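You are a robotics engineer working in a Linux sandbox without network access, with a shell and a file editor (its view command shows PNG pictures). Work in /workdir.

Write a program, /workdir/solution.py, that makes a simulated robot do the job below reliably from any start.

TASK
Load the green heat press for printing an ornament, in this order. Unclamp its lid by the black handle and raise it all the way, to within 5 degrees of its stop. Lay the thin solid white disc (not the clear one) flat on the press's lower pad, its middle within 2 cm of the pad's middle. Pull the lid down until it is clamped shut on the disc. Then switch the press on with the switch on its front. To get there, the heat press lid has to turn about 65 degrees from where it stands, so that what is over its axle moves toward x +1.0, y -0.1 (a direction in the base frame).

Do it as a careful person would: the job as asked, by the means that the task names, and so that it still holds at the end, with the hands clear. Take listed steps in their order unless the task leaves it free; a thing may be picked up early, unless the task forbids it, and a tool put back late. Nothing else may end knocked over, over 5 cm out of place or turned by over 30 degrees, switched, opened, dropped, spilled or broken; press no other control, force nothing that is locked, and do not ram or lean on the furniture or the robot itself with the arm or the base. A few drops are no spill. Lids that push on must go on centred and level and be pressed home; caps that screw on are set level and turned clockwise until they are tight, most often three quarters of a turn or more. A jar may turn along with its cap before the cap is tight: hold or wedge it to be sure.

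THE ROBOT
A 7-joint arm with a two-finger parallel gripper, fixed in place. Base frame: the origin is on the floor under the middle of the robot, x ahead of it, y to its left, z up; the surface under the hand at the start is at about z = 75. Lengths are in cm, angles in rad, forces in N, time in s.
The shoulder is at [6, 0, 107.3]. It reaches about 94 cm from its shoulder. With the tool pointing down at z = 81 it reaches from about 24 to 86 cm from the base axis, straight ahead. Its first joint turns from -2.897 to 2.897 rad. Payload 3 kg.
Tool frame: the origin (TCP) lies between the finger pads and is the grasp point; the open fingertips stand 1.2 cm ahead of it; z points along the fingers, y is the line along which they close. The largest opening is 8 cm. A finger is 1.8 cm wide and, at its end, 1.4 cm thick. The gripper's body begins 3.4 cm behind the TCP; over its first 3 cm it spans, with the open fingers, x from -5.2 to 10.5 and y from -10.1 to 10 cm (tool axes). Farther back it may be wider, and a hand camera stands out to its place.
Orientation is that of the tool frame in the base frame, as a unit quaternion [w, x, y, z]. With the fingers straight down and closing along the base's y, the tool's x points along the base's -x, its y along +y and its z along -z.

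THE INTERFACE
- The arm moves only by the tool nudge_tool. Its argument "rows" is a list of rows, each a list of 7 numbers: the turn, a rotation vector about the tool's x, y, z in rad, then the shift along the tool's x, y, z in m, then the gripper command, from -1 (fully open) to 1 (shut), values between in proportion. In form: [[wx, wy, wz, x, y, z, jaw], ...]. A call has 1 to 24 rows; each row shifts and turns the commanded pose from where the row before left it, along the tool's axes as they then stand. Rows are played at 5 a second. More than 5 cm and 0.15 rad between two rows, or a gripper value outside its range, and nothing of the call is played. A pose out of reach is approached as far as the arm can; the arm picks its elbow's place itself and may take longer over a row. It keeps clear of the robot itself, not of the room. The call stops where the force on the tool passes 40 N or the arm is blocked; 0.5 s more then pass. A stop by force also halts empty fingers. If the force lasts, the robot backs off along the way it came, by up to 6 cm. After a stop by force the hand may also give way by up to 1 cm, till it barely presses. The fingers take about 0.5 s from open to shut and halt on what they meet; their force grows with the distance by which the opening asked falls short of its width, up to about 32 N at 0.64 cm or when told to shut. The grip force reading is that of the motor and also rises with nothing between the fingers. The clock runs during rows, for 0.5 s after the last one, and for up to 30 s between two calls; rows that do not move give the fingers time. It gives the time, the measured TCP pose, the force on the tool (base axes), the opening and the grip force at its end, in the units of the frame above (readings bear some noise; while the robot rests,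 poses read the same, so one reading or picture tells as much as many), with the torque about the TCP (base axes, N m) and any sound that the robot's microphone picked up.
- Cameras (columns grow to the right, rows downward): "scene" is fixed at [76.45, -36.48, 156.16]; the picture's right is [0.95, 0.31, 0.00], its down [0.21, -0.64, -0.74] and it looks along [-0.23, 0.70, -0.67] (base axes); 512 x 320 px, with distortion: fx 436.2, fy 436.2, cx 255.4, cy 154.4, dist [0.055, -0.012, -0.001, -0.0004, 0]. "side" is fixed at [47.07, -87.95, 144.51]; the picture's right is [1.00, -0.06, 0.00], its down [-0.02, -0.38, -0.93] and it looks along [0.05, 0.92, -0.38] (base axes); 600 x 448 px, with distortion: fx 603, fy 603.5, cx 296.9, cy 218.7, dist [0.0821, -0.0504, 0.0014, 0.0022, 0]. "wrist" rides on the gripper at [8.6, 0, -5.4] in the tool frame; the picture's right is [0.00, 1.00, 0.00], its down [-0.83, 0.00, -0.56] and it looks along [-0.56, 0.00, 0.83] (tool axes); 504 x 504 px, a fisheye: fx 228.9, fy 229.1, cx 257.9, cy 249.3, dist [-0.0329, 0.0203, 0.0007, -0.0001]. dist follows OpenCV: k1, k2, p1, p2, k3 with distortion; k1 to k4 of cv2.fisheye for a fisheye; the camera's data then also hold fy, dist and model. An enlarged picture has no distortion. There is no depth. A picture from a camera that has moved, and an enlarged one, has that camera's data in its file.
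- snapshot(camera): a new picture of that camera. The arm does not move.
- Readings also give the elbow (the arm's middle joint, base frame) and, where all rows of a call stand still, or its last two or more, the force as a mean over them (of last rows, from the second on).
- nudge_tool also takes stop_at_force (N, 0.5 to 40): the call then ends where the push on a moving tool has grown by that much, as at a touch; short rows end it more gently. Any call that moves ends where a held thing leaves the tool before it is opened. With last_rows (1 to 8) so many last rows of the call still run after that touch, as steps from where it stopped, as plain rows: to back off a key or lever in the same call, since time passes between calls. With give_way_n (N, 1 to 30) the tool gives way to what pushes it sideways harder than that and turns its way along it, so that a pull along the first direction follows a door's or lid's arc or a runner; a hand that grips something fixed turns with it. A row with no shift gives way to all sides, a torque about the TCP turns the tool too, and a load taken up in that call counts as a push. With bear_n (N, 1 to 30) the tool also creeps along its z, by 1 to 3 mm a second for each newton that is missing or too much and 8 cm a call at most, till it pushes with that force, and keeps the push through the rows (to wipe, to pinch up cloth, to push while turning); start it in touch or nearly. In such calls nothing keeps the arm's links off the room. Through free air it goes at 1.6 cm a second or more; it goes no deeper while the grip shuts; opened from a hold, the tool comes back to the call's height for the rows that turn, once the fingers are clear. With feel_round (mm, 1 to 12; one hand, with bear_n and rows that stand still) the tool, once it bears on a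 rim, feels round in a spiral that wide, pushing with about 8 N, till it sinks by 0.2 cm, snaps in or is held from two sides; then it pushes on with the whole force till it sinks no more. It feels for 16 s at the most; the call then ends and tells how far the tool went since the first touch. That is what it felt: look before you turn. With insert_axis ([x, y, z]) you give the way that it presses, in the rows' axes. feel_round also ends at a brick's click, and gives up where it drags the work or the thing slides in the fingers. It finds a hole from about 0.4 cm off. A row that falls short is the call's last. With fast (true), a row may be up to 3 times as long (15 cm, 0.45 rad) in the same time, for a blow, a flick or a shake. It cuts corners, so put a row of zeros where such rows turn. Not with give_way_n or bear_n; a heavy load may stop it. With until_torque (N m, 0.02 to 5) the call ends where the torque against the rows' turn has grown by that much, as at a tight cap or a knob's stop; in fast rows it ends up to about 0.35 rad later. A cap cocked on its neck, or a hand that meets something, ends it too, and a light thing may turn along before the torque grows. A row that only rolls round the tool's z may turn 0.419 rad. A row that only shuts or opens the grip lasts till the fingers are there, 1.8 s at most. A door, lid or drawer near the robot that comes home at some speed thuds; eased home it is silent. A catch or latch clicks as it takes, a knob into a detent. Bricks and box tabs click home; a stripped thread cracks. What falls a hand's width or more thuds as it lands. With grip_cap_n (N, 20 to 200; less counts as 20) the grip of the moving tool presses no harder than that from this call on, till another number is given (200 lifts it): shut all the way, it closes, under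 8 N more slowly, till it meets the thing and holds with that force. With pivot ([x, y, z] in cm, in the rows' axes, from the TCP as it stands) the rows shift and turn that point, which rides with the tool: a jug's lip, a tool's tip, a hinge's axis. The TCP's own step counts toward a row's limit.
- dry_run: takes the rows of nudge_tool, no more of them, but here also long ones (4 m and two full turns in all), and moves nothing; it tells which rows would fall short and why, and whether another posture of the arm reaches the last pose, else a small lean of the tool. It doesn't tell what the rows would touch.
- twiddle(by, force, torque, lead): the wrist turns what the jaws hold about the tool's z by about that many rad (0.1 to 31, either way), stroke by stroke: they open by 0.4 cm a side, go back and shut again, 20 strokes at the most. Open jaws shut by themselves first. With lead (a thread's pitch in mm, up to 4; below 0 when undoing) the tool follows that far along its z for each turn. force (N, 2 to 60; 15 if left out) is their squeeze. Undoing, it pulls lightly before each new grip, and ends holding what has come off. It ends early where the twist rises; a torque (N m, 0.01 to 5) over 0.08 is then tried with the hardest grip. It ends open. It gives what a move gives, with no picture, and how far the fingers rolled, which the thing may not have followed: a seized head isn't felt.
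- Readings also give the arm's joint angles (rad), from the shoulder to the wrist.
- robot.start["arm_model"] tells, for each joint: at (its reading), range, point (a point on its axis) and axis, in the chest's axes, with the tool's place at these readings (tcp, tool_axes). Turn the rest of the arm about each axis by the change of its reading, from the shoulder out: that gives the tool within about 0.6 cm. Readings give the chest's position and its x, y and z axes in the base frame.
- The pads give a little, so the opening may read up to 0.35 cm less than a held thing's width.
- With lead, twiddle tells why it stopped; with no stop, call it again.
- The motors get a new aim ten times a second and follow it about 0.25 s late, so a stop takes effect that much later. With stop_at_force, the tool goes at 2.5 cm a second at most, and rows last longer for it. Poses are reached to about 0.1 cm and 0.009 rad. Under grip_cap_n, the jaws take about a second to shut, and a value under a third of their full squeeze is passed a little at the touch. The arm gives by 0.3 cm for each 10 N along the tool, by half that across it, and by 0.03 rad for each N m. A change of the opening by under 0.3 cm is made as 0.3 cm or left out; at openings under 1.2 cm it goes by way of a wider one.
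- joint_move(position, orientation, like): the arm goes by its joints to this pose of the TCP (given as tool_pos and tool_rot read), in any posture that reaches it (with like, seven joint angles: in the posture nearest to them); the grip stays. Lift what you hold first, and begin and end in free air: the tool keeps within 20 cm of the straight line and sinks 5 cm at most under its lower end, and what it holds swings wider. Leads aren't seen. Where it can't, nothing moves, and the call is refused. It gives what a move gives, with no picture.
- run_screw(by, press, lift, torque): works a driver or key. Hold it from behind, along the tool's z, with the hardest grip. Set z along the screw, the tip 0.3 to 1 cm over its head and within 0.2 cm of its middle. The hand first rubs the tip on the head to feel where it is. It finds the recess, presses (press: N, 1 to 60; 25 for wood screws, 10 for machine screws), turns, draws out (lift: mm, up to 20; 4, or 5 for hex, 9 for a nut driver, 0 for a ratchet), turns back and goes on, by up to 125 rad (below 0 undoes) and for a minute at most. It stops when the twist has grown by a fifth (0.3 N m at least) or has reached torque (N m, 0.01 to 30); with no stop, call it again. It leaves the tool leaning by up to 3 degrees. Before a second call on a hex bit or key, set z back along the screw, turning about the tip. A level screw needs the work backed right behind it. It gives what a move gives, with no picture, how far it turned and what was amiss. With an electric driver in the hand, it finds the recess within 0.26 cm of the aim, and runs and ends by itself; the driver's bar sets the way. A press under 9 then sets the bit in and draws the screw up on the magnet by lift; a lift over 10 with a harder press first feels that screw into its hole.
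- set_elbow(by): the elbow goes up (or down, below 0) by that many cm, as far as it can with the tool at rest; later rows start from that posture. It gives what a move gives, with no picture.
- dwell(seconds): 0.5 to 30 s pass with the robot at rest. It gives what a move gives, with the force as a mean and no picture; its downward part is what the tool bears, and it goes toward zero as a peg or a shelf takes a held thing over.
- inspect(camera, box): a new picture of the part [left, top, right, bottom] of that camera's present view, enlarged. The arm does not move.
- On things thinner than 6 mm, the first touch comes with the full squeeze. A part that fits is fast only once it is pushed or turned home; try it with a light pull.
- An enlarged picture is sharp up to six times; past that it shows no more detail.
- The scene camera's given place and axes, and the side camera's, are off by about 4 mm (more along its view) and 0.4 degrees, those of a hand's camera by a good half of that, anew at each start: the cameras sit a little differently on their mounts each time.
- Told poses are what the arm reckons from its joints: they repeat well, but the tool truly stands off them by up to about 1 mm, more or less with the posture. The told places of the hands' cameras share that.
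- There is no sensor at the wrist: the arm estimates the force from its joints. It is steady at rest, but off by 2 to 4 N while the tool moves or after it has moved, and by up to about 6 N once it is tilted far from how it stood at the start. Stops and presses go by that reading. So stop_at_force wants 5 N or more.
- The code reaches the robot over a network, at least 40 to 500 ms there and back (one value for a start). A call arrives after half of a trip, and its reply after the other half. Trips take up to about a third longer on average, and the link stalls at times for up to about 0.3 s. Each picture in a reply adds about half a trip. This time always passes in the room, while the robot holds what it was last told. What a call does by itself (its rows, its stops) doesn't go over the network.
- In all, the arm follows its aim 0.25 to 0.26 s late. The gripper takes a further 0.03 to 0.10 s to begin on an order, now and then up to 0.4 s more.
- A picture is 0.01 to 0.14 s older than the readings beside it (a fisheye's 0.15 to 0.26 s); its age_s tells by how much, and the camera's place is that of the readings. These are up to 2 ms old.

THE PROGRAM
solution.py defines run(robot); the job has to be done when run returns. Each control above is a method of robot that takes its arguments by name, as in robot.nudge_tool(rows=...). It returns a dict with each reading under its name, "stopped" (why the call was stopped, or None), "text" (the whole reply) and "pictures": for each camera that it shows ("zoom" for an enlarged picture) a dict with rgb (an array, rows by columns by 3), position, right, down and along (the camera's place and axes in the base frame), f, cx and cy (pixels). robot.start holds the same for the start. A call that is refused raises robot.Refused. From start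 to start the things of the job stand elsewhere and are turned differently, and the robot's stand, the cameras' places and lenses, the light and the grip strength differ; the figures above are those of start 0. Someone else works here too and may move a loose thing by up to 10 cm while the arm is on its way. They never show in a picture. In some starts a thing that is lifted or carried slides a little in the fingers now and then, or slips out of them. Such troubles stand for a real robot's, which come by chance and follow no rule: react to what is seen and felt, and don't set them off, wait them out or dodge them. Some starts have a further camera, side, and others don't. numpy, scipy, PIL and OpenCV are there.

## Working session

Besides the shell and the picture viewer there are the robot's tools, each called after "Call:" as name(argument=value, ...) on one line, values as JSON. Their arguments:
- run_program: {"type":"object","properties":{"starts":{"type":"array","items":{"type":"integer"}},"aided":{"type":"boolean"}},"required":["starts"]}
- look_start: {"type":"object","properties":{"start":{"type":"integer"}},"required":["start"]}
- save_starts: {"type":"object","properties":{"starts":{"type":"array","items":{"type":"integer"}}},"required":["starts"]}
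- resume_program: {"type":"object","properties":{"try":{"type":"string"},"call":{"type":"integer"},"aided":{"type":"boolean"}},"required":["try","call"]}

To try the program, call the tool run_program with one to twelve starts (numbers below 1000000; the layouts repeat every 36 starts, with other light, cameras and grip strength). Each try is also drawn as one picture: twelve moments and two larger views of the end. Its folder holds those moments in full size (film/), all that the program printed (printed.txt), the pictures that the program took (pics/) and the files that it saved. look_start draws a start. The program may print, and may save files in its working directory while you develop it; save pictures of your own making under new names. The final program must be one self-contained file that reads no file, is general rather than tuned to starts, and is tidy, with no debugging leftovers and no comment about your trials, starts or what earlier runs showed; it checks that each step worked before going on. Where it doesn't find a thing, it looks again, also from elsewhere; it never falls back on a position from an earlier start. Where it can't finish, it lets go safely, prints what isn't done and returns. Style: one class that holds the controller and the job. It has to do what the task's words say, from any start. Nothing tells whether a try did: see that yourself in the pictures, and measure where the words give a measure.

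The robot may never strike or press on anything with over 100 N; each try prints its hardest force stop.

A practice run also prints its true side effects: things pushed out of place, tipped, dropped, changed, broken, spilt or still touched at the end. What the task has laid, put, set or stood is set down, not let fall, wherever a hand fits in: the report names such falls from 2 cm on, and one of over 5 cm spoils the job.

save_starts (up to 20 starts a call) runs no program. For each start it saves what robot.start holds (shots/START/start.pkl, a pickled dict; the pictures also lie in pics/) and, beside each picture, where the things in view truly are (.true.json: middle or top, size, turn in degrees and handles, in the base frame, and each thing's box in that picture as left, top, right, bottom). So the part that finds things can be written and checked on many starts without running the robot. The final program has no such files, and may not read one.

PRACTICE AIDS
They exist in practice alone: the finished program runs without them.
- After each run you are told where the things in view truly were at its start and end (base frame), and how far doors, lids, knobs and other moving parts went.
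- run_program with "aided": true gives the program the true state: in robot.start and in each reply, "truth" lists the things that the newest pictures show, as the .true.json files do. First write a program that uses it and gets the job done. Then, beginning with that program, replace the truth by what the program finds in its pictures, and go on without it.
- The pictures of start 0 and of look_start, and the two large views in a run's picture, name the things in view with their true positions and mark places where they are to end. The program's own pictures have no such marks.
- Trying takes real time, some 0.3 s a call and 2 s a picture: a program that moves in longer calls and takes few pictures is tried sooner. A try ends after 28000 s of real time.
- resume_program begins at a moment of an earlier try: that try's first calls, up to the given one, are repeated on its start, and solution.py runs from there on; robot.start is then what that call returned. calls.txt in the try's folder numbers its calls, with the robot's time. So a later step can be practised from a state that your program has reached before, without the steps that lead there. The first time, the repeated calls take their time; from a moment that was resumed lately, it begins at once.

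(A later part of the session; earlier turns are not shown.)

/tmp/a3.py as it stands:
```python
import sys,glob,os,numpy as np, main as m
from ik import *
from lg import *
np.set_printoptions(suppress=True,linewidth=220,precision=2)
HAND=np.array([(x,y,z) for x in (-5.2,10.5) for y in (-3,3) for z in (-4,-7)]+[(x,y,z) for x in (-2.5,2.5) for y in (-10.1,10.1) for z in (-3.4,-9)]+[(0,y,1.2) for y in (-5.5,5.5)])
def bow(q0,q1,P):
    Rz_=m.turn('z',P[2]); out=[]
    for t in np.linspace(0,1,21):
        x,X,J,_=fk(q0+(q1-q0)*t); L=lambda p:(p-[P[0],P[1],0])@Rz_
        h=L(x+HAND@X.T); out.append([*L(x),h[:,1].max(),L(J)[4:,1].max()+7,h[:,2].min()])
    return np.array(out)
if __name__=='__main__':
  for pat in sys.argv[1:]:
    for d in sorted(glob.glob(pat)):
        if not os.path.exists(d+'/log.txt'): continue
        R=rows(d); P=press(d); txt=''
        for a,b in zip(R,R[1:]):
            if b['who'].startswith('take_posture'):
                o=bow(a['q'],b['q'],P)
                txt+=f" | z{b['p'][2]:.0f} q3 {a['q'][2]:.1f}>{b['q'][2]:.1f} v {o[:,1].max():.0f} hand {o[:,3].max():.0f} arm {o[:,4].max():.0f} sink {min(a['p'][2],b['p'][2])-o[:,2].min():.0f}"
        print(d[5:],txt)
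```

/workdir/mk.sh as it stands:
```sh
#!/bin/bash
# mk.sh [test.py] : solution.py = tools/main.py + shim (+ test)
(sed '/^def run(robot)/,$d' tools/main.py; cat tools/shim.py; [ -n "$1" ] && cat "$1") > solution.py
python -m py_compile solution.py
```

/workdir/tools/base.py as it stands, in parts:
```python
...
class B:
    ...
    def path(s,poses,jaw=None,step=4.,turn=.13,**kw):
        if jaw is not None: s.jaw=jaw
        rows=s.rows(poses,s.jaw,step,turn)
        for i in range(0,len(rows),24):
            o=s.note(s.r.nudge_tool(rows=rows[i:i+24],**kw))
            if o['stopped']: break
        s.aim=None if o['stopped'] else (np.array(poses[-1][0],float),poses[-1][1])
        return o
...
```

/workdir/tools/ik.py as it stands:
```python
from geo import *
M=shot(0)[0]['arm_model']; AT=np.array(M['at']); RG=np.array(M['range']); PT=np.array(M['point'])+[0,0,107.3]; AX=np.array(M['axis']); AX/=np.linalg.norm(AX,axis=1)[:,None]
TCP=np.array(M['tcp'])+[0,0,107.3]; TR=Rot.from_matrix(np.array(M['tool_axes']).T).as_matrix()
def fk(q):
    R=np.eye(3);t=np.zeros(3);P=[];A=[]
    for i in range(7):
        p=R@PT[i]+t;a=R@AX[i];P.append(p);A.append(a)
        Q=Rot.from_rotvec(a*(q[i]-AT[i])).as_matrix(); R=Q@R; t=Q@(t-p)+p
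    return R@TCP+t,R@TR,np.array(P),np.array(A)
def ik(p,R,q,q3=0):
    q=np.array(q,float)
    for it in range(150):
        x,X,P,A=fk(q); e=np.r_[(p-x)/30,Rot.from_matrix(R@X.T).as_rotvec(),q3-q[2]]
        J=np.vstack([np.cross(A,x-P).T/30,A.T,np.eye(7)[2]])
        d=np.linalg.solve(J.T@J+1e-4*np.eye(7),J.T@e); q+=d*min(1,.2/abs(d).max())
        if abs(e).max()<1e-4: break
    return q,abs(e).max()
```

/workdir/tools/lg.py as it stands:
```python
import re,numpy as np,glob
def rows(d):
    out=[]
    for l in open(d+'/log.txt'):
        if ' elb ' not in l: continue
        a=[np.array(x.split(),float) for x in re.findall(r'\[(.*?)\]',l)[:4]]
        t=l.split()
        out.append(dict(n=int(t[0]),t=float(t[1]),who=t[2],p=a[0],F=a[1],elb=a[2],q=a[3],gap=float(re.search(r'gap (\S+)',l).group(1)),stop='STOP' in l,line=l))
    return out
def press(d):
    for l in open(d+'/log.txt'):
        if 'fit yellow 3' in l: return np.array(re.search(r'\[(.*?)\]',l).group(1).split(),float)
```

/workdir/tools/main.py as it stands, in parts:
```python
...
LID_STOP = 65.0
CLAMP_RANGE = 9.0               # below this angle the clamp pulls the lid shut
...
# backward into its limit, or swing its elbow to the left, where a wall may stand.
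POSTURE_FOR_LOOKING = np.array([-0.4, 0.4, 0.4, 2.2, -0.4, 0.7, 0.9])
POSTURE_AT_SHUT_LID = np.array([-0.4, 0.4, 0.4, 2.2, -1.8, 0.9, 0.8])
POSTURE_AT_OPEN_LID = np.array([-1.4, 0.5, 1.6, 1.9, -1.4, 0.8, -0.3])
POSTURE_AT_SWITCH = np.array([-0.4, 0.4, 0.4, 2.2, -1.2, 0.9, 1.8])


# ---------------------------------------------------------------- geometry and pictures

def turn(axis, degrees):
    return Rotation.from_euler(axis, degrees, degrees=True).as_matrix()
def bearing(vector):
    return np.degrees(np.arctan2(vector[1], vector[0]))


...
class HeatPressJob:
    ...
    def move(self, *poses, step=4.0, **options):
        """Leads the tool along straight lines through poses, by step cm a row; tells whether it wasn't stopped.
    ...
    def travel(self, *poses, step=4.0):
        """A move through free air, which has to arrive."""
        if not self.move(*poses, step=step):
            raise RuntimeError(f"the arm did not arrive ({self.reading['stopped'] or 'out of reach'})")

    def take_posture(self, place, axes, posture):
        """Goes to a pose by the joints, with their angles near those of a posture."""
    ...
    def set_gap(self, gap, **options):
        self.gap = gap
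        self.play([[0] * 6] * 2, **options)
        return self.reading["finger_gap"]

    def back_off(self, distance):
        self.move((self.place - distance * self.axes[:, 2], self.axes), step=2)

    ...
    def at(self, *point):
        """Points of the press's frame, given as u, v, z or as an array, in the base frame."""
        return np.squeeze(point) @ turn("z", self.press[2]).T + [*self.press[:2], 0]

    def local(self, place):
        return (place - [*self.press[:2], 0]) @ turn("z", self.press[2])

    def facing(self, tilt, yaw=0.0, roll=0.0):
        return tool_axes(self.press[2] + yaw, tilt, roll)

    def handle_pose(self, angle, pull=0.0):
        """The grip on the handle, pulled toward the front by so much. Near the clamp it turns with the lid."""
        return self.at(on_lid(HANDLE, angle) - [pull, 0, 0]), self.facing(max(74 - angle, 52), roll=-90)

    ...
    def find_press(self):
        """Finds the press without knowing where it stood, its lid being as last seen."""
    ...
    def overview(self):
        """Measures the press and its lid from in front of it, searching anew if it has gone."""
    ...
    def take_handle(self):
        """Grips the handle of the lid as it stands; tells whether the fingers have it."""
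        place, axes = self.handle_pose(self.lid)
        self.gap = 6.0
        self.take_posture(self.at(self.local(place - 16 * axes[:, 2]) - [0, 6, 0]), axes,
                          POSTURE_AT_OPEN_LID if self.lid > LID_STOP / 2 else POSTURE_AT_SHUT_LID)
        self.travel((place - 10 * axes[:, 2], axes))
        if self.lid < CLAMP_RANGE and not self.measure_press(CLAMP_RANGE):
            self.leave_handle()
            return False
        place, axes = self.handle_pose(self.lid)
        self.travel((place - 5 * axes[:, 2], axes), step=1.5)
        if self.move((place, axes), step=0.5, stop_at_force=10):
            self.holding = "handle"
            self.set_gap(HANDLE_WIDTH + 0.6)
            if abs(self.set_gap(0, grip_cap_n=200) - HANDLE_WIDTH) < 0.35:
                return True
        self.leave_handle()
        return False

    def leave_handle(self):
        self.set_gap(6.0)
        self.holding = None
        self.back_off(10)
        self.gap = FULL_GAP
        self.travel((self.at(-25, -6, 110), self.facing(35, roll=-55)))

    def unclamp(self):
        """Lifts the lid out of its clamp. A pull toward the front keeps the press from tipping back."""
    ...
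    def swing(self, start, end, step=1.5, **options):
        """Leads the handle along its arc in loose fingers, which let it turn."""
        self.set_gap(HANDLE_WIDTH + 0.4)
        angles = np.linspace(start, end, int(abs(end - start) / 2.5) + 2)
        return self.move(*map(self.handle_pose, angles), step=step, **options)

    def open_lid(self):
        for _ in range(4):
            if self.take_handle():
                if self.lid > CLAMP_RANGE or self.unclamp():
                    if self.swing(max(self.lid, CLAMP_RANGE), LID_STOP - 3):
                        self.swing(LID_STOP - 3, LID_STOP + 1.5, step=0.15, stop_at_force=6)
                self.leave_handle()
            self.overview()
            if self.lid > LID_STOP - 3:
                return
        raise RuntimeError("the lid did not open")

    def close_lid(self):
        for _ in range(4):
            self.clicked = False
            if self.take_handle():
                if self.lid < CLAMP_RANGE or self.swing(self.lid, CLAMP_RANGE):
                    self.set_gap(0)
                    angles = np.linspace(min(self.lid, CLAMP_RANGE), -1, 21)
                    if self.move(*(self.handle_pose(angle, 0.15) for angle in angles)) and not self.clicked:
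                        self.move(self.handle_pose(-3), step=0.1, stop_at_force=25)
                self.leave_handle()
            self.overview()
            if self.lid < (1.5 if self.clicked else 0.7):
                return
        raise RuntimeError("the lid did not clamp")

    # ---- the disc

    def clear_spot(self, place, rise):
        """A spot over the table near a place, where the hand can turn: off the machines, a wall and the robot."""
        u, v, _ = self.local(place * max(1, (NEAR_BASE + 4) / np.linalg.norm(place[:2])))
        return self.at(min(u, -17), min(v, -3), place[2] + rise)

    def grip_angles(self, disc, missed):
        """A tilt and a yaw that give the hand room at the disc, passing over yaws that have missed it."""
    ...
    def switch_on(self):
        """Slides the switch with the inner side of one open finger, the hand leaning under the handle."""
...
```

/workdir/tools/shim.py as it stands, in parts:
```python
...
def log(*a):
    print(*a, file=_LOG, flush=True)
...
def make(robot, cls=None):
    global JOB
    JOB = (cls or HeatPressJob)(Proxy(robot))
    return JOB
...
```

```bash
cd /workdir && export PYTHONPATH=$PYTHONPATH:tools && cat > /tmp/a4.py <<'E'
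import glob,os,sys,numpy as np, main as m
from lg import *
from ik import fk
sys.path.insert(0,'/tmp')
from a3 import bow
np.set_printoptions(suppress=True,linewidth=200,precision=2)
pats=sys.argv[2:]
for d in sorted(sum([glob.glob(p) for p in pats],[])):
    if not os.path.exists(d+'/log.txt'): continue
    R=rows(d); P=press(d)
    for i,r in enumerate(R):
        kind='switch' if 'switch' in r['who'] else 'over' if 'overview' in r['who'] else 'open' if r['p'][2]>110 else 'shut'
        if r['who'].startswith('take_posture') and kind==sys.argv[1]:
            x,X,_,_=fk(r['q']); h=np.radians(m.bearing(x-20*X[:,2]))
            t=''
            if i:
                o=bow(R[i-1]['q'],r['q'],P); t=f"from {R[i-1]['q']-[h,0,0,0,0,0,0]} hand {o[:,3].max():.0f} sink {min(R[i-1]['p'][2],r['p'][2])-o[:,2].min():.0f}"
            print(d[5:],P.round(0),r['q']-[h,0,0,0,0,0,0],'elb',r['elb'][1],t, 'minq6 %.2f'%min(x['q'][5] for x in R[i:i+9]))
E
python /tmp/a4.py switch 'runs/021*' 'runs/024*' 'runs/031*' 'runs/028*'; echo; python /tmp/a4.py shut 'runs/021*' 'runs/024*' 'runs/031*' 'runs/028*'
```

```text
021_start119 [73. 32. -0.] [-0.25  0.23  0.18  2.42 -1.35  0.55  2.07] elb -25.0 from [-0.63  0.07  0.56  2.33 -0.12  0.68  0.66] hand 6 sink -0 minq6 0.18
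021_start133 [25. 71. 45.] [ 0.13  0.23 -0.15  2.43 -1.23  0.52  2.08] elb -25.0 from [ 0.26  0.05 -0.29  2.34 -0.05  0.68  0.7 ] hand 6 sink -0 minq6 0.24
021_start136 [78. 32. -0.] [-0.63  0.38  0.57  2.28 -1.44  0.65  2.01] elb -28.0 from [-0.8   0.25  0.75  2.15 -0.31  0.76  0.73] hand 6 sink -0 minq6 0.65
021_start138 [78. 37. -0.] [-0.41  0.4   0.37  2.2  -1.3   0.66  1.98] elb -29.0 from [-0.99  0.42  0.97  2.05 -0.54  0.84  0.94] hand 6 sink 0 minq6 0.60
021_start141 [73. 37. -0.] [-0.34  0.3   0.29  2.33 -1.28  0.63  2.06] elb -28.0 from [-0.88  0.2   0.81  2.22 -0.29  0.74  0.84] hand 6 sink -0 minq6 0.36
021_start142 [75. 36. -8.] [-0.22  0.36  0.19  2.23 -1.13  0.7   2.06] elb -32.0 from [-1.09  0.4   1.06  2.1  -0.56  0.85  1.15] hand 6 sink 0 minq6 0.53
021_start143 [65. 34. -5.] [-1.75 -0.71  1.9   2.6   0.25  0.3   1.21] elb -17.0 from [ 0.57 -0.05 -0.68  2.44 -0.14  0.68  0.92] hand 11 sink 0 minq6 0.08
024_start200 [73. 32. -0.] [-0.35  0.24  0.27  2.42 -1.38  0.56  2.08] elb -25.0 from [-0.67  0.08  0.59  2.32 -0.15  0.69  0.67] hand 6 sink -0 minq6 0.19
024_start201 [73. 37. -0.] [-0.38  0.31  0.33  2.32 -1.3   0.64  2.06] elb -29.0 from [-0.87  0.21  0.81  2.21 -0.31  0.74  0.85] hand 6 sink -0 minq6 0.38
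024_start202 [73. 32. -0.] [-0.34  0.24  0.26  2.42 -1.37  0.56  2.08] elb -25.0 from [-0.65  0.08  0.57  2.32 -0.14  0.68  0.67] hand 6 sink -0 minq6 0.20
024_start203 [73. 31. -1.] [-0.11  0.22  0.03  2.44 -1.31  0.53  2.08] elb -24.0 from [-0.64  0.06  0.56  2.33 -0.12  0.69  0.68] hand 6 sink -0 minq6 0.19
024_start204 [68. 32. -0.] [-1.78 -0.64  1.91  2.67  0.14  0.11  1.11] elb -10.0 from [ 1.38 -0.43 -1.48  2.42 -0.69  0.81  1.12] hand 12 sink 0 minq6 -0.04
024_start205 [26. 71. 45.] [ 0.18  0.23 -0.2   2.43 -1.19  0.52  2.07] elb -25.0 from [ 0.1   0.06 -0.15  2.33 -0.07  0.69  0.72] hand 6 sink -0 minq6 0.15
024_start206 [70. 28. -4.] [-1.78 -0.66  1.92  2.66  0.22  0.12  1.07] elb -10.0 from [ 1.42 -0.55 -1.49  2.4  -0.81  0.88  1.22] hand 12 sink -0 minq6 -0.04
024_start207 [ 74. -29. -45.] [-0.74  0.26  0.56  2.44 -1.51  0.57  2.08] elb -25.0 from [-1.63  0.71  1.54  2.28 -0.95  1.    1.12] hand 8 sink 1 minq6 0.09
024_start208 [78. 32.  0.] [-0.62  0.38  0.56  2.29 -1.44  0.65  2.  ] elb -28.0 from [-0.8   0.24  0.75  2.16 -0.3   0.75  0.72] hand 6 sink 0 minq6 0.65
024_start209 [78. 37. -0.] [-0.41  0.4   0.37  2.2  -1.31  0.65  1.98] elb -29.0 from [-0.99  0.41  0.98  2.06 -0.53  0.83  0.94] hand 6 sink 0 minq6 0.60
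024_start210 [78. 37. -0.] [-0.41  0.4   0.37  2.2  -1.3   0.66  1.98] elb -29.0 from [-0.99  0.43  0.98  2.04 -0.54  0.85  0.95] hand 6 sink 0 minq6 0.60
024_start211 [73. 37. -0.] [-0.39  0.31  0.34  2.32 -1.3   0.64  2.05] elb -29.0 from [-0.87  0.21  0.81  2.2  -0.31  0.75  0.85] hand 6 sink -0 minq6 0.38
028_start1 [73. 32. -0.] [-0.31  0.24  0.23  2.42 -1.36  0.55  2.08] elb -25.0 from [-0.66  0.07  0.58  2.33 -0.14  0.68  0.67] hand 6 sink 0 minq6 0.20
028_start5 [73. 37.  0.] [-0.36  0.3   0.31  2.33 -1.3   0.64  2.06] elb -28.0 from [-0.86  0.2   0.8   2.22 -0.29  0.74  0.84] hand 6 sink -0 minq6 0.36
028_start8 [66. 40. -4.] [ 0.41  0.27 -0.43  2.4  -0.94  0.6   2.07] elb -29.0 from [ 0.8   0.11 -0.89  2.31  0.02  0.71  0.85] hand 6 sink 0 minq6 0.23
031_start225 [ 31. -76. -93.] [-0.57  0.36  0.33  2.27 -1.43  0.54  1.96] elb -24.0 from [-0.97  0.27  0.76  2.13 -0.32  0.76  0.65] hand 6 sink 0 minq6 0.49
031_start231 [73. 39. -2.] [-0.25  0.35  0.22  2.25 -1.18  0.68  2.05] elb -31.0 from [-1.06  0.36  1.01  2.12 -0.51  0.82  1.07] hand 6 sink 0 minq6 0.50
031_start233 [71. 29.  3.] [-1.43  0.67  1.36  2.54 -1.77  1.02  2.07] elb -37.0 from [-0.19 -0.04  0.13  2.45 -0.06  0.65  0.51] hand 6 sink 5 minq6 1.02

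021_start119 [73. 32. -0.] [-0.09 -0.01  0.11  2.7  -2.17  1.    1.18] elb -27.0  minq6 0.42
021_start133 [25. 71. 45.] [-0.38  0.01  0.46  2.69 -2.04  1.06  1.16] elb -29.0  minq6 0.57
021_start136 [78. 32. -0.] [-0.08  0.08  0.09  2.58 -2.28  0.95  1.19] elb -25.0  minq6 0.52
021_start138 [78. 37. -0.] [-0.06  0.15  0.07  2.48 -2.17  0.97  1.13] elb -28.0  minq6 0.61
021_start139 [73. 37. -0.] [-0.11  0.08  0.14  2.59 -2.07  1.03  1.13] elb -29.0  minq6 0.52
021_start141 [73. 37. -0.] [-0.11  0.07  0.14  2.6  -2.07  1.03  1.14] elb -29.0  minq6 0.53
021_start142 [75. 36. -8.] [-0.14  0.18  0.17  2.46 -1.89  1.11  1.06] elb -33.0  minq6 0.66
021_start143 [65. 34. -5.] [ 0.07 -0.01  0.    2.72 -1.78  1.17  1.12] elb -32.0  minq6 0.48
024_start200 [73. 32. -0.] [ 0.03 -0.   -0.01  2.7  -2.18  1.    1.2 ] elb -26.0  minq6 0.42
024_start201 [73. 37. -0.] [-0.13  0.08  0.16  2.59 -2.08  1.03  1.13] elb -29.0  minq6 0.52
024_start202 [73. 32. -0.] [-0.1  -0.01  0.13  2.7  -2.18  1.01  1.19] elb -26.0  minq6 0.42
024_start203 [73. 31. -1.] [-0.07 -0.01  0.1   2.7  -2.14  1.02  1.18] elb -27.0  minq6 0.43
024_start204 [68. 32. -0.] [-0.33 -0.1   0.38  2.81 -2.05  1.04  1.2 ] elb -27.0  minq6 0.46
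024_start205 [26. 71. 45.] [-0.36  0.02  0.44  2.68 -2.02  1.07  1.15] elb -29.0  minq6 0.58
024_start206 [70. 28. -4.] [-0.24 -0.09  0.28  2.8  -2.04  1.05  1.19] elb -28.0  minq6 0.43
024_start207 [ 74. -29. -45.] [-0.27 -0.05  0.16  2.75 -2.32  0.95  1.24] elb -24.0  minq6 0.40
024_start208 [78. 32.  0.] [-0.08  0.08  0.09  2.58 -2.28  0.94  1.19] elb -25.0  minq6 0.51
024_start209 [78. 37. -0.] [-0.12  0.14  0.13  2.49 -2.16  0.98  1.13] elb -28.0  minq6 0.61
024_start210 [78. 37. -0.] [-0.13  0.15  0.14  2.49 -2.17  0.98  1.13] elb -28.0  minq6 0.62
024_start211 [73. 37. -0.] [-0.04  0.08  0.07  2.58 -2.07  1.03  1.13] elb -29.0  minq6 0.52
028_start1 [73. 32. -0.] [-0.01 -0.01  0.04  2.7  -2.18  1.01  1.2 ] elb -26.0  minq6 0.43
028_start5 [73. 37.  0.] [-0.15  0.07  0.18  2.61 -2.09  1.04  1.15] elb -29.0  minq6 0.44
028_start8 [66. 40. -4.] [-0.19  0.1   0.26  2.57 -1.75  1.19  1.08] elb -34.0  minq6 0.74
028_start8 [66. 40. -4.] [ 0.01 -0.21 -0.02  2.52 -1.45  0.82  0.52] elb -43.0 from [-0.33 -0.32  0.32  2.39 -0.59  0.81  1.4 ] hand 6 sink 0 minq6 0.56
031_start225 [ 31. -76. -93.] [-0.01  0.09 -0.2   2.57 -2.4   0.89  1.25] elb -23.0  minq6 0.46
031_start231 [73. 39. -2.] [-0.16  0.15  0.19  2.5  -1.97  1.08  1.09] elb -32.0  minq6 0.63
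031_start233 [71. 29.  3.] [-0.57 -0.15  0.61  2.83 -2.32  0.91  1.31] elb -21.0  minq6 0.44
031_start233 [71. 29.  3.] [-0.56 -0.16  0.6   2.84 -2.33  0.9   1.31] elb -21.0 from [-0.07 -0.54 -0.03  2.64 -0.6   0.58  0.97] hand 6 sink 0 minq6 0.90
```

```bash
cd /workdir && export PYTHONPATH=$PYTHONPATH:tools && python - <<'E'
s=open('tools/main.py').read()
old=s[s.index("POSTURE_FOR_LOOKING = "):s.index("\n\n# ---------------------------------------------------------------- geometry")]
new='''POSTURE_FOR_LOOKING = np.array([-0.2, -0.5, 0.2, 2.6, -0.4, 0.6, 0.9])
POSTURE_AT_SHUT_LID = np.array([-0.3, 0.1, 0.3, 2.6, -2.1, 1.0, 1.15])
POSTURE_AT_OPEN_LID = np.array([-1.0, 0.1, 1.0, 2.0, -1.0, 0.5, -0.5])
POSTURE_AT_SWITCH = np.array([-0.8, 0.45, 0.8, 2.35, -1.5, 0.75, 2.0])
'''
s=s.replace(old,new)
old=s[s.index("        self.take_posture(self.at(self.local(place - 16"):s.index("        self.travel((place - 10 * axes[:, 2], axes))")]
new='''        posture = POSTURE_AT_SHUT_LID + (POSTURE_AT_OPEN_LID - POSTURE_AT_SHUT_LID) * self.lid / LID_STOP
        self.take_posture(self.at(self.local(place - 13 * axes[:, 2]) - [0, 6, 0]), axes, posture)
'''
s=s.replace(old,new)
open('tools/main.py','w').write(s)
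E
cat > /tmp/t6.py <<'E'
def run(robot):
    j = make(robot)
    j.find_press()
    j.overview()
    for lid in (65, 45, 30, 18):
        j.take_posture(j.at(-26, -4, 112), j.facing(35), POSTURE_FOR_LOOKING)
        place, axes = j.handle_pose(lid)
        j.gap = 6.0
        qq = np.array(j.reading["joint angles"])
        posture = POSTURE_AT_SHUT_LID + (POSTURE_AT_OPEN_LID - POSTURE_AT_SHUT_LID) * lid / LID_STOP
        j.take_posture(j.at(j.local(place - 13 * axes[:, 2]) - [0, 6, 0]), axes, posture)
        q0 = np.array(j.reading["joint angles"])
        ok = j.move((place - 10 * axes[:, 2], axes))
        ok = j.move((place, axes), step=1)
        q1 = np.array(j.reading["joint angles"]); e1 = j.local(np.array(j.reading["elbow"]))[1]
        end = 14 if lid > 20 else 65
        ok = ok and j.move(*map(j.handle_pose, np.linspace(lid, end, int(abs(lid - end) / 2.5) + 2)), step=1.5)
        q2 = np.array(j.reading["joint angles"]); e2 = j.local(np.array(j.reading["elbow"]))[1]
        print(ok, lid, q0.round(1), "grip", q1[[2, 5]].round(2), round(e1), "end", q2[[2, 5]].round(2), round(e2))
        j.back_off(10)
        j.gap = 8
        j.travel((j.at(-25, -6, 110), j.facing(35, roll=-55)))
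    j.overview()
    j.switch_on()
E
./mk.sh /tmp/t6.py
```

```text
(no output)
```

Call:
run_program(starts=[17,35,8,9,24,25])

```text
start 17: the program ran to its end; ended at 123 s after 53 calls; force stops 0; side effects: none; picture: runs/034_start17/film.png
truly, at the start (base frame, cm): heat press lid middle [71.4, 29.0, 84.0], turned to -0.0 degrees (shut 0.0, open 65.0); white print blank middle [45.1, 0.0, 75.1], turned 8.0 degrees; heat press switch middle [61.4, 24.3, 77.1], slid to 0.0 (shut 0.0, open 1.4); start key middle [78.0, 4.0, 98.7], slid to -0.0 (shut 0.0, open 0.2)
truly, at the end (base frame, cm): heat press lid middle [71.4, 29.0, 84.0], turned to -0.0 degrees (shut 0.0, open 65.0); white print blank middle [45.1, 0.0, 75.1], turned 8.0 degrees; heat press switch middle [61.4, 22.9, 77.1], slid to 1.4 (shut 0.0, open 1.4); heat press middle [76.8, 29.3, 81.2], turned -87.0 degrees; engraver switch middle [73.3, -1.3, 95.0], slid to 0.0 (shut 0.0, open 1.4); start key middle [78.0, 4.0, 98.7], slid to -0.0 (shut 0.0, open 0.2); clear acrylic blank middle [64.5, -6.5, 75.1], turned -90.0 degrees; laser engraver middle [84.0, 4.0, 86.8], turned -90.0 degrees; engraver drawer middle [81.5, 4.0, 78.1], slid to 0.0 (shut 0.0, open 15.5)
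truly, parts that move: heat press lid turns from 0 (shut) to 65 (open) degrees: -0 at the start, -0 to -0 on the way, -0 at the end; heat press switch slides from 0 (shut) to 14 (open) mm: 0 at the start, 0 to 14 on the way, 14 at the end; start key slides from 0 (shut) to 2 (open) mm: -0 at the start, -0 to -0 on the way, -0 at the end; engraver switch slides from 0 (shut) to 14 (open) mm: 0 at the start, 0 to 0 on the way, 0 at the end; engraver drawer slides from 0 (shut) to 155 (open) mm: 0 at the start, 0 to 0 on the way, 0 at the end; turntable plate turns from 0 (shut) to 360 (open) degrees: 0 at the start, 0 to 0 on the way, 0 at the end
True 65 [-0.8  0.   1.1  2.  -0.9  0.3 -0.6] grip [0.85 0.6 ] -27 end [0.87 0.66] -26
True 45 [ 0.  -0.2  0.3  2.3 -1.   0.2 -0.4] grip [0.38 0.35] -23 end [0.39 0.54] -22
True 30 [ 0.2 -0.3  0.1  2.5 -1.4  0.2 -0. ] grip [0.17 0.31] -22 end [0.21 0.51] -21
True 18 [ 0.4 -0.3 -0.   2.6 -1.9  0.3  0.5] grip [0.04 0.38] -20 end [0.13 0.35] -21

start 35: the program ran to its end; ended at 115 s after 53 calls; force stops 0; side effects: none; picture: runs/034_start35/film.png
truly, at the start (base frame, cm): heat press lid middle [65.7, 34.2, 84.0], turned to -0.0 degrees (shut 0.0, open 65.0); white print blank middle [40.3, 11.7, 75.1], turned 47.0 degrees; heat press switch middle [55.1, 30.8, 77.1], slid to 0.0 (shut 0.0, open 1.4)
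truly, at the end (base frame, cm): heat press lid middle [65.7, 34.2, 84.0], turned to -0.0 degrees (shut 0.0, open 65.0); white print blank middle [40.3, 11.7, 75.1], turned 47.0 degrees; heat press switch middle [55.0, 29.4, 77.1], slid to 1.4 (shut 0.0, open 1.4); heat press middle [71.1, 33.8, 81.2], turned -95.0 degrees; start key middle [73.0, 9.0, 98.7], slid to -0.0 (shut 0.0, open 0.2); engraver switch middle [68.4, 3.7, 95.0], slid to 0.0 (shut 0.0, open 1.4); clear acrylic blank middle [59.5, -1.5, 75.1], turned -90.0 degrees; laser engraver middle [79.0, 9.0, 86.8], turned -90.0 degrees; engraver drawer middle [76.5, 9.0, 78.1], slid to 0.0 (shut 0.0, open 15.5)
truly, parts that move: heat press lid turns from 0 (shut) to 65 (open) degrees: -0 at the start, -0 to -0 on the way, -0 at the end; heat press switch slides from 0 (shut) to 14 (open) mm: 0 at the start, 0 to 14 on the way, 14 at the end; engraver switch slides from 0 (shut) to 14 (open) mm: 0 at the start, 0 to 0 on the way, 0 at the end; start key slides from 0 (shut) to 2 (open) mm: -0 at the start, -0 to -0 on the way, -0 at the end; engraver drawer slides from 0 (shut) to 155 (open) mm: 0 at the start, 0 to 0 on the way, 0 at the end; turntable switch slides from 0 (shut) to 14 (open) mm: 0 at the start, 0 to 0 on the way, 0 at the end; turntable plate turns from 0 (shut) to 360 (open) degrees: 0 at the start, 0 to 0 on the way, 0 at the end
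True 65 [-0.4 -0.1  0.8  2.1 -0.9  0.5 -0.3] grip [0.81 0.74] -35 end [0.84 0.87] -33
True 45 [ 0.2 -0.3  0.4  2.3 -1.   0.5 -0.1] grip [0.41 0.58] -32 end [0.43 0.77] -30
True 30 [ 0.4 -0.3  0.3  2.5 -1.2  0.5  0.1] grip [0.3  0.58] -32 end [0.32 0.75] -30
True 18 [ 0.6 -0.3  0.1  2.6 -1.5  0.6  0.5] grip [0.1  0.63] -30 end [0.08 0.52] -30

start 8: the program ran to its end; ended at 125 s after 53 calls; force stops 0; side effects: none; picture: runs/034_start8/film.png
truly, at the start (base frame, cm): heat press lid middle [66.1, 39.9, 84.0], turned to -0.0 degrees (shut 0.0, open 65.0); white print blank middle [48.1, -5.8, 75.1], turned 54.0 degrees; heat press switch middle [55.6, 36.3, 77.1], slid to 0.0 (shut 0.0, open 1.4)
truly, at the end (base frame, cm): heat press lid middle [66.1, 39.9, 84.0], turned to -0.0 degrees (shut 0.0, open 65.0); white print blank middle [48.1, -5.8, 75.1], turned 54.0 degrees; heat press switch middle [55.5, 34.9, 77.1], slid to 1.4 (shut 0.0, open 1.4); heat press middle [71.5, 39.5, 81.2], turned -94.0 degrees; start key middle [73.0, 9.0, 98.7], slid to -0.0 (shut 0.0, open 0.2); engraver switch middle [68.4, 3.7, 95.0], slid to 0.0 (shut 0.0, open 1.4)
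truly, parts that move: heat press lid turns from 0 (shut) to 65 (open) degrees: -0 at the start, -0 to -0 on the way, -0 at the end; heat press switch slides from 0 (shut) to 14 (open) mm: 0 at the start, 0 to 14 on the way, 14 at the end; engraver switch slides from 0 (shut) to 14 (open) mm: 0 at the start, 0 to 0 on the way, 0 at the end; start key slides from 0 (shut) to 2 (open) mm: -0 at the start, -0 to -0 on the way, -0 at the end; engraver drawer slides from 0 (shut) to 155 (open) mm: 0 at the start, 0 to 0 on the way, 0 at the end
True 65 [-0.1  0.   0.7  1.9 -1.   0.6 -0.2] grip [0.65 0.79] -36 end [0.65 0.91] -35
True 45 [ 0.2 -0.1  0.5  2.2 -1.   0.6 -0. ] grip [0.44 0.69] -35 end [0.47 0.85] -33
True 30 [ 0.5 -0.2  0.2  2.3 -1.2  0.7  0.2] grip [0.21 0.65] -34 end [0.2  0.78] -32
True 18 [ 0.6 -0.2  0.2  2.4 -1.4  0.7  0.5] grip [0.18 0.7 ] -33 end [0.19 0.63] -33

start 9: the program ran to its end; ended at 107 s after 53 calls; force stops 0; side effects: none; picture: runs/034_start9/film.png
truly, at the start (base frame, cm): heat press lid middle [31.1, -76.5, 84.0], turned to -0.0 degrees (shut 0.0, open 65.0); white print blank middle [27.7, -60.9, 75.1], turned 75.0 degrees; heat press switch middle [27.3, -66.1, 77.1], slid to 0.0 (shut 0.0, open 1.4); engraver switch middle [-1.3, -78.3, 95.0], slid to 0.0 (shut 0.0, open 1.4); start key middle [4.0, -83.0, 98.7], slid to -0.0 (shut 0.0, open 0.2)
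truly, at the end (base frame, cm): heat press lid middle [31.1, -76.5, 84.0], turned to -0.0 degrees (shut 0.0, open 65.0); white print blank middle [27.7, -60.9, 75.1], turned 75.0 degrees; heat press switch middle [25.9, -66.0, 77.1], slid to 1.4 (shut 0.0, open 1.4); heat press middle [30.8, -81.9, 81.2], turned 177.0 degrees; start key middle [4.0, -83.0, 98.7], slid to -0.0 (shut 0.0, open 0.2); engraver switch middle [-1.3, -78.3, 95.0], slid to 0.0 (shut 0.0, open 1.4); clear acrylic blank middle [-6.5, -69.5, 75.1], turned 180.0 degrees; laser engraver middle [4.0, -89.0, 86.8], turned 180.0 degrees; engraver drawer middle [4.0, -86.5, 78.1], slid to 0.0 (shut 0.0, open 15.5)
truly, parts that move: heat press lid turns from 0 (shut) to 65 (open) degrees: -0 at the start, -0 to -0 on the way, -0 at the end; heat press switch slides from 0 (shut) to 14 (open) mm: 0 at the start, 0 to 14 on the way, 14 at the end; engraver switch slides from 0 (shut) to 14 (open) mm: 0 at the start, 0 to 0 on the way, 0 at the end; start key slides from 0 (shut) to 2 (open) mm: -0 at the start, -0 to -0 on the way, -0 at the end; engraver drawer slides from 0 (shut) to 155 (open) mm: 0 at the start, 0 to 0 on the way, 0 at the end; turntable switch slides from 0 (shut) to 14 (open) mm: 0 at the start, 0 to 0 on the way, 0 at the end
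True 65 [-1.9  0.4  0.7  1.6 -1.1  0.5 -0.5] grip [0.58 0.64] -24 end [0.46 0.56] -25
True 45 [-2.1  0.1  0.8  2.  -1.1  0.4 -0.3] grip [0.72 0.58] -28 end [0.63 0.62] -27
True 30 [-1.6  0.   0.3  2.2 -1.3  0.3 -0.1] grip [0.27 0.38] -24 end [0.26 0.49] -23
True 18 [-1.4 -0.   0.1  2.3 -1.8  0.3  0.5] grip [0.01 0.35] -21 end [0.27 0.53] -22

start 24: the program ran to its end; ended at 110 s after 53 calls; force stops 0; side effects: none; picture: runs/034_start24/film.png
truly, at the start (base frame, cm): heat press lid middle [68.6, 32.0, 84.0], turned to -0.0 degrees (shut 0.0, open 65.0); white print blank middle [40.3, 28.9, 75.1], turned 177.0 degrees; heat press switch middle [58.4, 27.7, 77.1], slid to 0.0 (shut 0.0, open 1.4)
truly, at the end (base frame, cm): heat press lid middle [68.6, 32.0, 84.0], turned to -0.0 degrees (shut 0.0, open 65.0); white print blank middle [40.3, 28.9, 75.1], turned 177.0 degrees; heat press switch middle [58.4, 26.3, 77.1], slid to 1.4 (shut 0.0, open 1.4); heat press middle [74.0, 32.0, 81.2], turned -90.0 degrees; start key middle [73.0, 4.0, 98.7], slid to -0.0 (shut 0.0, open 0.2); engraver switch middle [68.4, -1.3, 95.0], slid to 0.0 (shut 0.0, open 1.4); laser engraver middle [79.0, 4.0, 86.8], turned -90.0 degrees; clear acrylic blank middle [59.5, -6.5, 75.1], turned -90.0 degrees; engraver drawer middle [76.5, 4.0, 78.1], slid to 0.0 (shut 0.0, open 15.5)
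truly, parts that move: heat press lid turns from 0 (shut) to 65 (open) degrees: -0 at the start, -0 to -0 on the way, -0 at the end; heat press switch slides from 0 (shut) to 14 (open) mm: 0 at the start, 0 to 14 on the way, 14 at the end; engraver switch slides from 0 (shut) to 14 (open) mm: 0 at the start, 0 to 0 on the way, 0 at the end; start key slides from 0 (shut) to 2 (open) mm: -0 at the start, -0 to -0 on the way, -0 at the end; engraver drawer slides from 0 (shut) to 155 (open) mm: 0 at the start, 0 to 0 on the way, 0 at the end; turntable plate turns from 0 (shut) to 360 (open) degrees: 0 at the start, 0 to 0 on the way, 0 at the end
True 65 [-0.4 -0.   0.8  2.1 -0.9  0.4 -0.5] grip [0.76 0.63] -30 end [0.78 0.72] -28
True 45 [ 0.  -0.2  0.4  2.3 -1.   0.3 -0.3] grip [0.5  0.48] -28 end [0.5  0.66] -26
True 30 [ 0.2 -0.3  0.2  2.5 -1.2  0.4  0. ] grip [0.3  0.45] -27 end [0.32 0.63] -25
True 18 [ 0.5 -0.3  0.1  2.6 -1.7  0.5  0.5] grip [0.12 0.51] -25 end [0.14 0.44] -25

start 25: the program ran to its end; ended at 108 s after 53 calls; force stops 0; side effects: none; picture: runs/034_start25/film.png
truly, at the start (base frame, cm): heat press lid middle [25.9, 71.2, 84.0], turned to -0.0 degrees (shut 0.0, open 65.0); white print blank middle [26.6, 32.0, 75.1], turned -131.0 degrees; heat press pad top [25.4, 70.7, 81.0], turned -45.0 degrees; heat press switch middle [21.6, 60.9, 77.1], slid to 0.0 (shut 0.0, open 1.4); engraver switch middle [49.2, 47.4, 95.0], slid to 0.0 (shut 0.0, open 1.4); start key middle [48.8, 54.5, 98.7], slid to -0.0 (shut 0.0, open 0.2); turntable switch middle [54.5, 27.3, 76.7], slid to 0.0 (shut 0.0, open 1.4); clear acrylic blank middle [46.7, 37.5, 75.1], turned -45.0 degrees; turntable plate middle [60.8, 32.6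, 79.2], turned to 0.0 degrees (shut 0.0, open 360.0); display turntable middle [60.8, 32.6, 76.8], turned -45.0 degrees
truly, at the end (base frame, cm): heat press lid middle [25.9, 71.2, 84.0], turned to -0.0 degrees (shut 0.0, open 65.0); white print blank middle [26.6, 32.0, 75.1], turned -131.0 degrees; heat press switch middle [22.6, 59.9, 77.1], slid to 1.4 (shut 0.0, open 1.4); heat press middle [29.7, 75.0, 81.2], turned -45.0 degrees; start key middle [48.8, 54.5, 98.7], slid to -0.0 (shut 0.0, open 0.2); engraver switch middle [49.2, 47.4, 95.0], slid to 0.0 (shut 0.0, open 1.4); laser engraver middle [53.0, 58.7, 86.8], turned -45.0 degrees; clear acrylic blank middle [46.7, 37.5, 75.1], turned -45.0 degrees; engraver drawer middle [51.2, 56.9, 78.1], slid to 0.0 (shut 0.0, open 15.5)
truly, parts that move: heat press lid turns from 0 (shut) to 65 (open) degrees: -0 at the start, -0 to -0 on the way, -0 at the end; heat press switch slides from 0 (shut) to 14 (open) mm: 0 at the start, 0 to 14 on the way, 14 at the end; engraver switch slides from 0 (shut) to 14 (open) mm: 0 at the start, 0 to 0 on the way, 0 at the end; start key slides from 0 (shut) to 2 (open) mm: -0 at the start, -0 to -0 on the way, -0 at the end; turntable switch slides from 0 (shut) to 14 (open) mm: 0 at the start, 0 to 0 on the way, 0 at the end; turntable plate turns from 0 (shut) to 360 (open) degrees: 0 at the start, 0 to 0 on the way, 0 at the end; engraver drawer slides from 0 (shut) to 155 (open) mm: 0 at the start, 0 to 0 on the way, 0 at the end
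True 65 [ 0.4  0.1  0.9  1.9 -1.1  0.6 -0.3] grip [0.8  0.74] -33 end [0.75 0.8 ] -31
True 45 [ 0.8 -0.1  0.5  2.2 -1.   0.4 -0.2] grip [0.52 0.57] -31 end [0.49 0.71] -29
True 30 [ 1.  -0.2  0.3  2.4 -1.2  0.4  0.1] grip [0.34 0.52] -29 end [0.29 0.66] -28
True 18 [ 1.3 -0.2  0.2  2.5 -1.6  0.5  0.5] grip [0.18 0.55] -28 end [0.21 0.53] -28
```

```bash
cd /workdir && export PYTHONPATH=$PYTHONPATH:tools && python /tmp/a3.py 'runs/034*'; python /tmp/a4.py switch 'runs/034*'; tail -16 runs/034_start24/log.txt | cut -c1-170
```

```text
034_start17  | z112 q3 0.4>0.2 v -4 hand 6 arm 3 sink -0 | z120 q3 0.2>1.1 v -3 hand 7 arm 5 sink -0 | z112 q3 0.2>0.2 v -4 hand 6 arm 3 sink 0 | z116 q3 0.2>0.3 v -4 hand 7 arm 3 sink -0 | z112 q3 0.1>0.2 v -4 hand 6 arm 3 sink -0 | z111 q3 0.2>0.1 v -4 hand 6 arm 3 sink 0 | z112 q3 -0.0>0.2 v -4 hand 6 arm 3 sink -0 | z106 q3 0.2>-0.0 v -4 hand 7 arm 3 sink -0 | z86 q3 0.2>1.4 v -4 hand 6 arm 3 sink 5
034_start24  | z112 q3 -0.1>0.3 v -4 hand 6 arm 3 sink -0 | z120 q3 0.3>0.8 v -3 hand 8 arm 5 sink -0 | z112 q3 0.3>0.3 v -4 hand 6 arm 3 sink -0 | z116 q3 0.3>0.4 v -4 hand 7 arm 3 sink -0 | z112 q3 0.2>0.3 v -4 hand 6 arm 3 sink 0 | z111 q3 0.3>0.2 v -4 hand 6 arm 3 sink 0 | z112 q3 0.1>0.3 v -4 hand 6 arm 3 sink 0 | z106 q3 0.3>0.1 v -4 hand 6 arm 3 sink -0 | z86 q3 0.3>1.9 v -3 hand 8 arm 5 sink 0
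034_start25  | z112 q3 0.8>0.4 v -4 hand 6 arm 3 sink 0 | z120 q3 0.4>0.9 v -2 hand 8 arm 5 sink -0 | z112 q3 0.5>0.4 v -4 hand 6 arm 3 sink 0 | z116 q3 0.4>0.5 v -4 hand 6 arm 3 sink -0 | z112 q3 0.3>0.4 v -4 hand 6 arm 3 sink -0 | z111 q3 0.4>0.3 v -4 hand 6 arm 3 sink -0 | z112 q3 0.2>0.4 v -4 hand 6 arm 3 sink -0 | z106 q3 0.4>0.2 v -4 hand 6 arm 3 sink -0 | z86 q3 0.4>-0.1 v -4 hand 6 arm 3 sink -0
034_start35  | z112 q3 0.4>0.4 v -4 hand 6 arm 3 sink -0 | z120 q3 0.4>0.8 v -3 hand 7 arm 4 sink -0 | z112 q3 0.5>0.5 v -4 hand 6 arm 3 sink 0 | z116 q3 0.5>0.4 v -4 hand 6 arm 3 sink 0 | z112 q3 0.3>0.5 v -4 hand 6 arm 3 sink 0 | z111 q3 0.5>0.3 v -4 hand 6 arm 3 sink -0 | z112 q3 0.2>0.5 v -4 hand 6 arm 3 sink -0 | z105 q3 0.5>0.1 v -4 hand 6 arm 3 sink 0 | z86 q3 0.2>1.9 v -3 hand 8 arm 4 sink -0
034_start8  | z112 q3 0.6>0.5 v -4 hand 6 arm 3 sink 0 | z120 q3 0.5>0.7 v -3 hand 7 arm 4 sink 0 | z112 q3 0.5>0.6 v -4 hand 6 arm 3 sink 0 | z116 q3 0.6>0.5 v -4 hand 6 arm 3 sink -0 | z112 q3 0.4>0.6 v -4 hand 6 arm 3 sink -0 | z111 q3 0.6>0.2 v -4 hand 6 arm 3 sink -0 | z112 q3 0.2>0.6 v -4 hand 6 arm 3 sink -0 | z106 q3 0.6>0.2 v -4 hand 6 arm 3 sink 0 | z86 q3 0.3>2.1 v -2 hand 8 arm 5 sink 0
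034_start9  | z112 q3 0.9>0.1 v -4 hand 6 arm 3 sink 0 | z120 q3 0.1>0.7 v -1 hand 8 arm 6 sink -0 | z112 q3 0.4>0.2 v -3 hand 7 arm 3 sink -0 | z116 q3 0.2>0.8 v -3 hand 7 arm 4 sink -0 | z112 q3 0.5>0.1 v -4 hand 6 arm 3 sink -0 | z111 q3 0.1>0.3 v -4 hand 6 arm 3 sink 0 | z112 q3 0.1>0.1 v -4 hand 6 arm 3 sink 0 | z106 q3 0.1>0.1 v -4 hand 6 arm 3 sink -0 | z86 q3 0.4>0.6 v -4 hand 6 arm 3 sink -0
034_start17 [71. 29.  3.] [-1.46  0.7   1.38  2.55 -1.78  1.05  2.07] elb -38.0 from [-0.31 -0.04  0.23  2.45 -0.05  0.66  0.51] hand 6 sink 5 minq6 1.05
034_start24 [68. 32. -0.] [-1.87 -0.5   1.86  2.65 -0.58  0.14  1.66] elb -13.0 from [-0.34 -0.05  0.26  2.46 -0.07  0.66  0.68] hand 8 sink 0 minq6 -0.03
034_start25 [25. 71. 45.] [ 0.1   0.23 -0.12  2.42 -1.2   0.55  2.07] elb -26.0 from [-0.45  0.07  0.4   2.32 -0.12  0.69  0.76] hand 6 sink -0 minq6 0.14
034_start35 [65. 34. -5.] [-1.91 -0.45  1.92  2.59 -0.55  0.32  1.78] elb -21.0 from [-0.33 -0.04  0.23  2.45 -0.08  0.67  0.87] hand 8 sink -0 minq6 0.09
034_start8 [66. 40. -4.] [-2.04 -0.53  2.06  2.45 -0.35  0.4   1.68] elb -24.0 from [-0.43  0.08  0.35  2.31 -0.14  0.71  0.99] hand 8 sink 0 minq6 0.20
034_start9 [ 31. -76. -93.] [-0.85  0.41  0.63  2.26 -1.49  0.66  1.98] elb -28.0 from [-0.65  0.22  0.43  2.14 -0.19  0.74  0.6 ] hand 6 sink -0 minq6 0.66
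   fit yellow 1 [0.03] 0.6
 39  82.3 switch_on<run            [-22.05  -4.03  95.94] F [-0.  0. -0.] gap 8.0 elb [-56. -28. 139.] q [ 0.36 -0.05  0.26  2.46 -0.07  0.66  0.68]  
   fit dark 2 [67.89 31.79 -0.32] 0.8
   fit yellow 1 [0.05] 0.76
 42  86.3 take_posture<switch_on   [-23.02  -7.04  86.03] F [ 2. -0. -1.] gap 8.0 elb [-61. -13. 134.] q [-1.17 -0.5   1.86  2.65 -0.58  0.14  1.66]  
 43  88.3 switch_on<run            [-17.57  -6.21  78.29] F [2. 1. 0.] gap 8.0 elb [-55.  -7. 127.] q [-1.59 -0.74  2.23  2.44 -0.49  0.01  1.64]  
 44  89.8 switch_on<run            [-15.92  -6.25  78.03] F [-1. -1. -1.] gap 8.0 elb [-53.  -7. 127.] q [-1.65 -0.76  2.26  2.4  -0.48  0.01  1.61]  
 45  93.0 switch_on<run            [-12.92  -6.2   78.03] F [ 1.  0. -1.] gap 8.0 elb [-51.  -8. 126.] q [-1.75 -0.77  2.31  2.32 -0.48  0.03  1.56]  
 46  97.1 switch_on<run            [-11.9   -6.19  78.05] F [ 0. -0. -1.] gap 7.98 elb [-50.  -8. 126.] q [-1.78 -0.77  2.33  2.29 -0.48  0.04  1.54] STOP stopped in row 
 47  98.3 switch_on<run            [-12.05  -6.21  77.91] F [ 2.  1. -2.] gap 8.0 elb [-51.  -8. 126.] q [-1.78 -0.78  2.33  2.29 -0.47  0.04  1.55]  
 48 103.0 switch_on<run            [-12.12  -8.27  77.94] F [ 6. 11. -5.] gap 8.0 elb [-50.  -8. 126.] q [-1.78 -0.78  2.3   2.34 -0.48 -0.03  1.53]  click
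 49 104.4 switch_on<run            [-12.15  -7.91  77.94] F [ 1. -1. -2.] gap 8.0 elb [-51.  -7. 126.] q [-1.77 -0.79  2.29  2.33 -0.46 -0.    1.55]  
 50 107.2 switch_on<run            [-22.04  -6.23  84.02] F [ 0. -1. -2.] gap 8.0 elb [-60. -11. 132.] q [-1.28 -0.57  2.    2.6  -0.49  0.11  1.61]  
 51 109.3 switch_on<run            [-21.98  -4.01  96.02] F [ 2. -0. -1.] gap 8.0 elb [-54. -31. 139.] q [-1.4   0.1   2.01  2.46 -0.23  0.67  0.8 ]  
   fit dark 2 [67.86 31.79 -0.21] 0.79
   fit yellow 1 [0.09] 0.75
```

```bash
cd /workdir && export PYTHONPATH=$PYTHONPATH:tools && python - <<'E'
s=open('tools/main.py').read()
s=s.replace("POSTURE_AT_SWITCH = np.array([-0.8, 0.45, 0.8, 2.35, -1.5, 0.75, 2.0])","POSTURE_AT_SWITCH = np.array([-0.4, 0.4, 0.4, 2.2, -1.2, 0.9, 1.8])")
old=s[s.index("    def open_lid(self):"):s.index("    # ---- the disc")]
new='''    def open_lid(self):
        tries = 0
        while self.lid < LID_STOP - 3:
            tries += 1
            if tries > 4:
                raise RuntimeError("the lid did not open")
            if self.take_handle():
                if self.lid > CLAMP_RANGE or self.unclamp():
                    if self.swing(max(self.lid, CLAMP_RANGE), LID_STOP - 3):
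                        self.swing(LID_STOP - 3, LID_STOP + 1.5, step=0.15, stop_at_force=6)
                self.leave_handle()
            self.overview()

    def close_lid(self):
        tries = 0
        while self.lid > (1.5 if self.clicked else 0.7):
            tries += 1
            if tries > 4:
                raise RuntimeError("the lid did not clamp")
            self.clicked = False
            if self.take_handle():
                if self.lid < CLAMP_RANGE or self.swing(self.lid, CLAMP_RANGE):
                    self.set_gap(0)
                    angles = np.linspace(min(self.lid, CLAMP_RANGE), -1, 21)
                    if self.move(*(self.handle_pose(angle, 0.15) for angle in angles)) and not self.clicked:
                        self.move(self.handle_pose(-3), step=0.1, stop_at_force=25)
                self.leave_handle()
            self.overview()

'''
s=s.replace(old,new)
open('tools/main.py','w').write(s)
E
./mk.sh; awk 'length>120' tools/main.py
```

```text
(no output)
```

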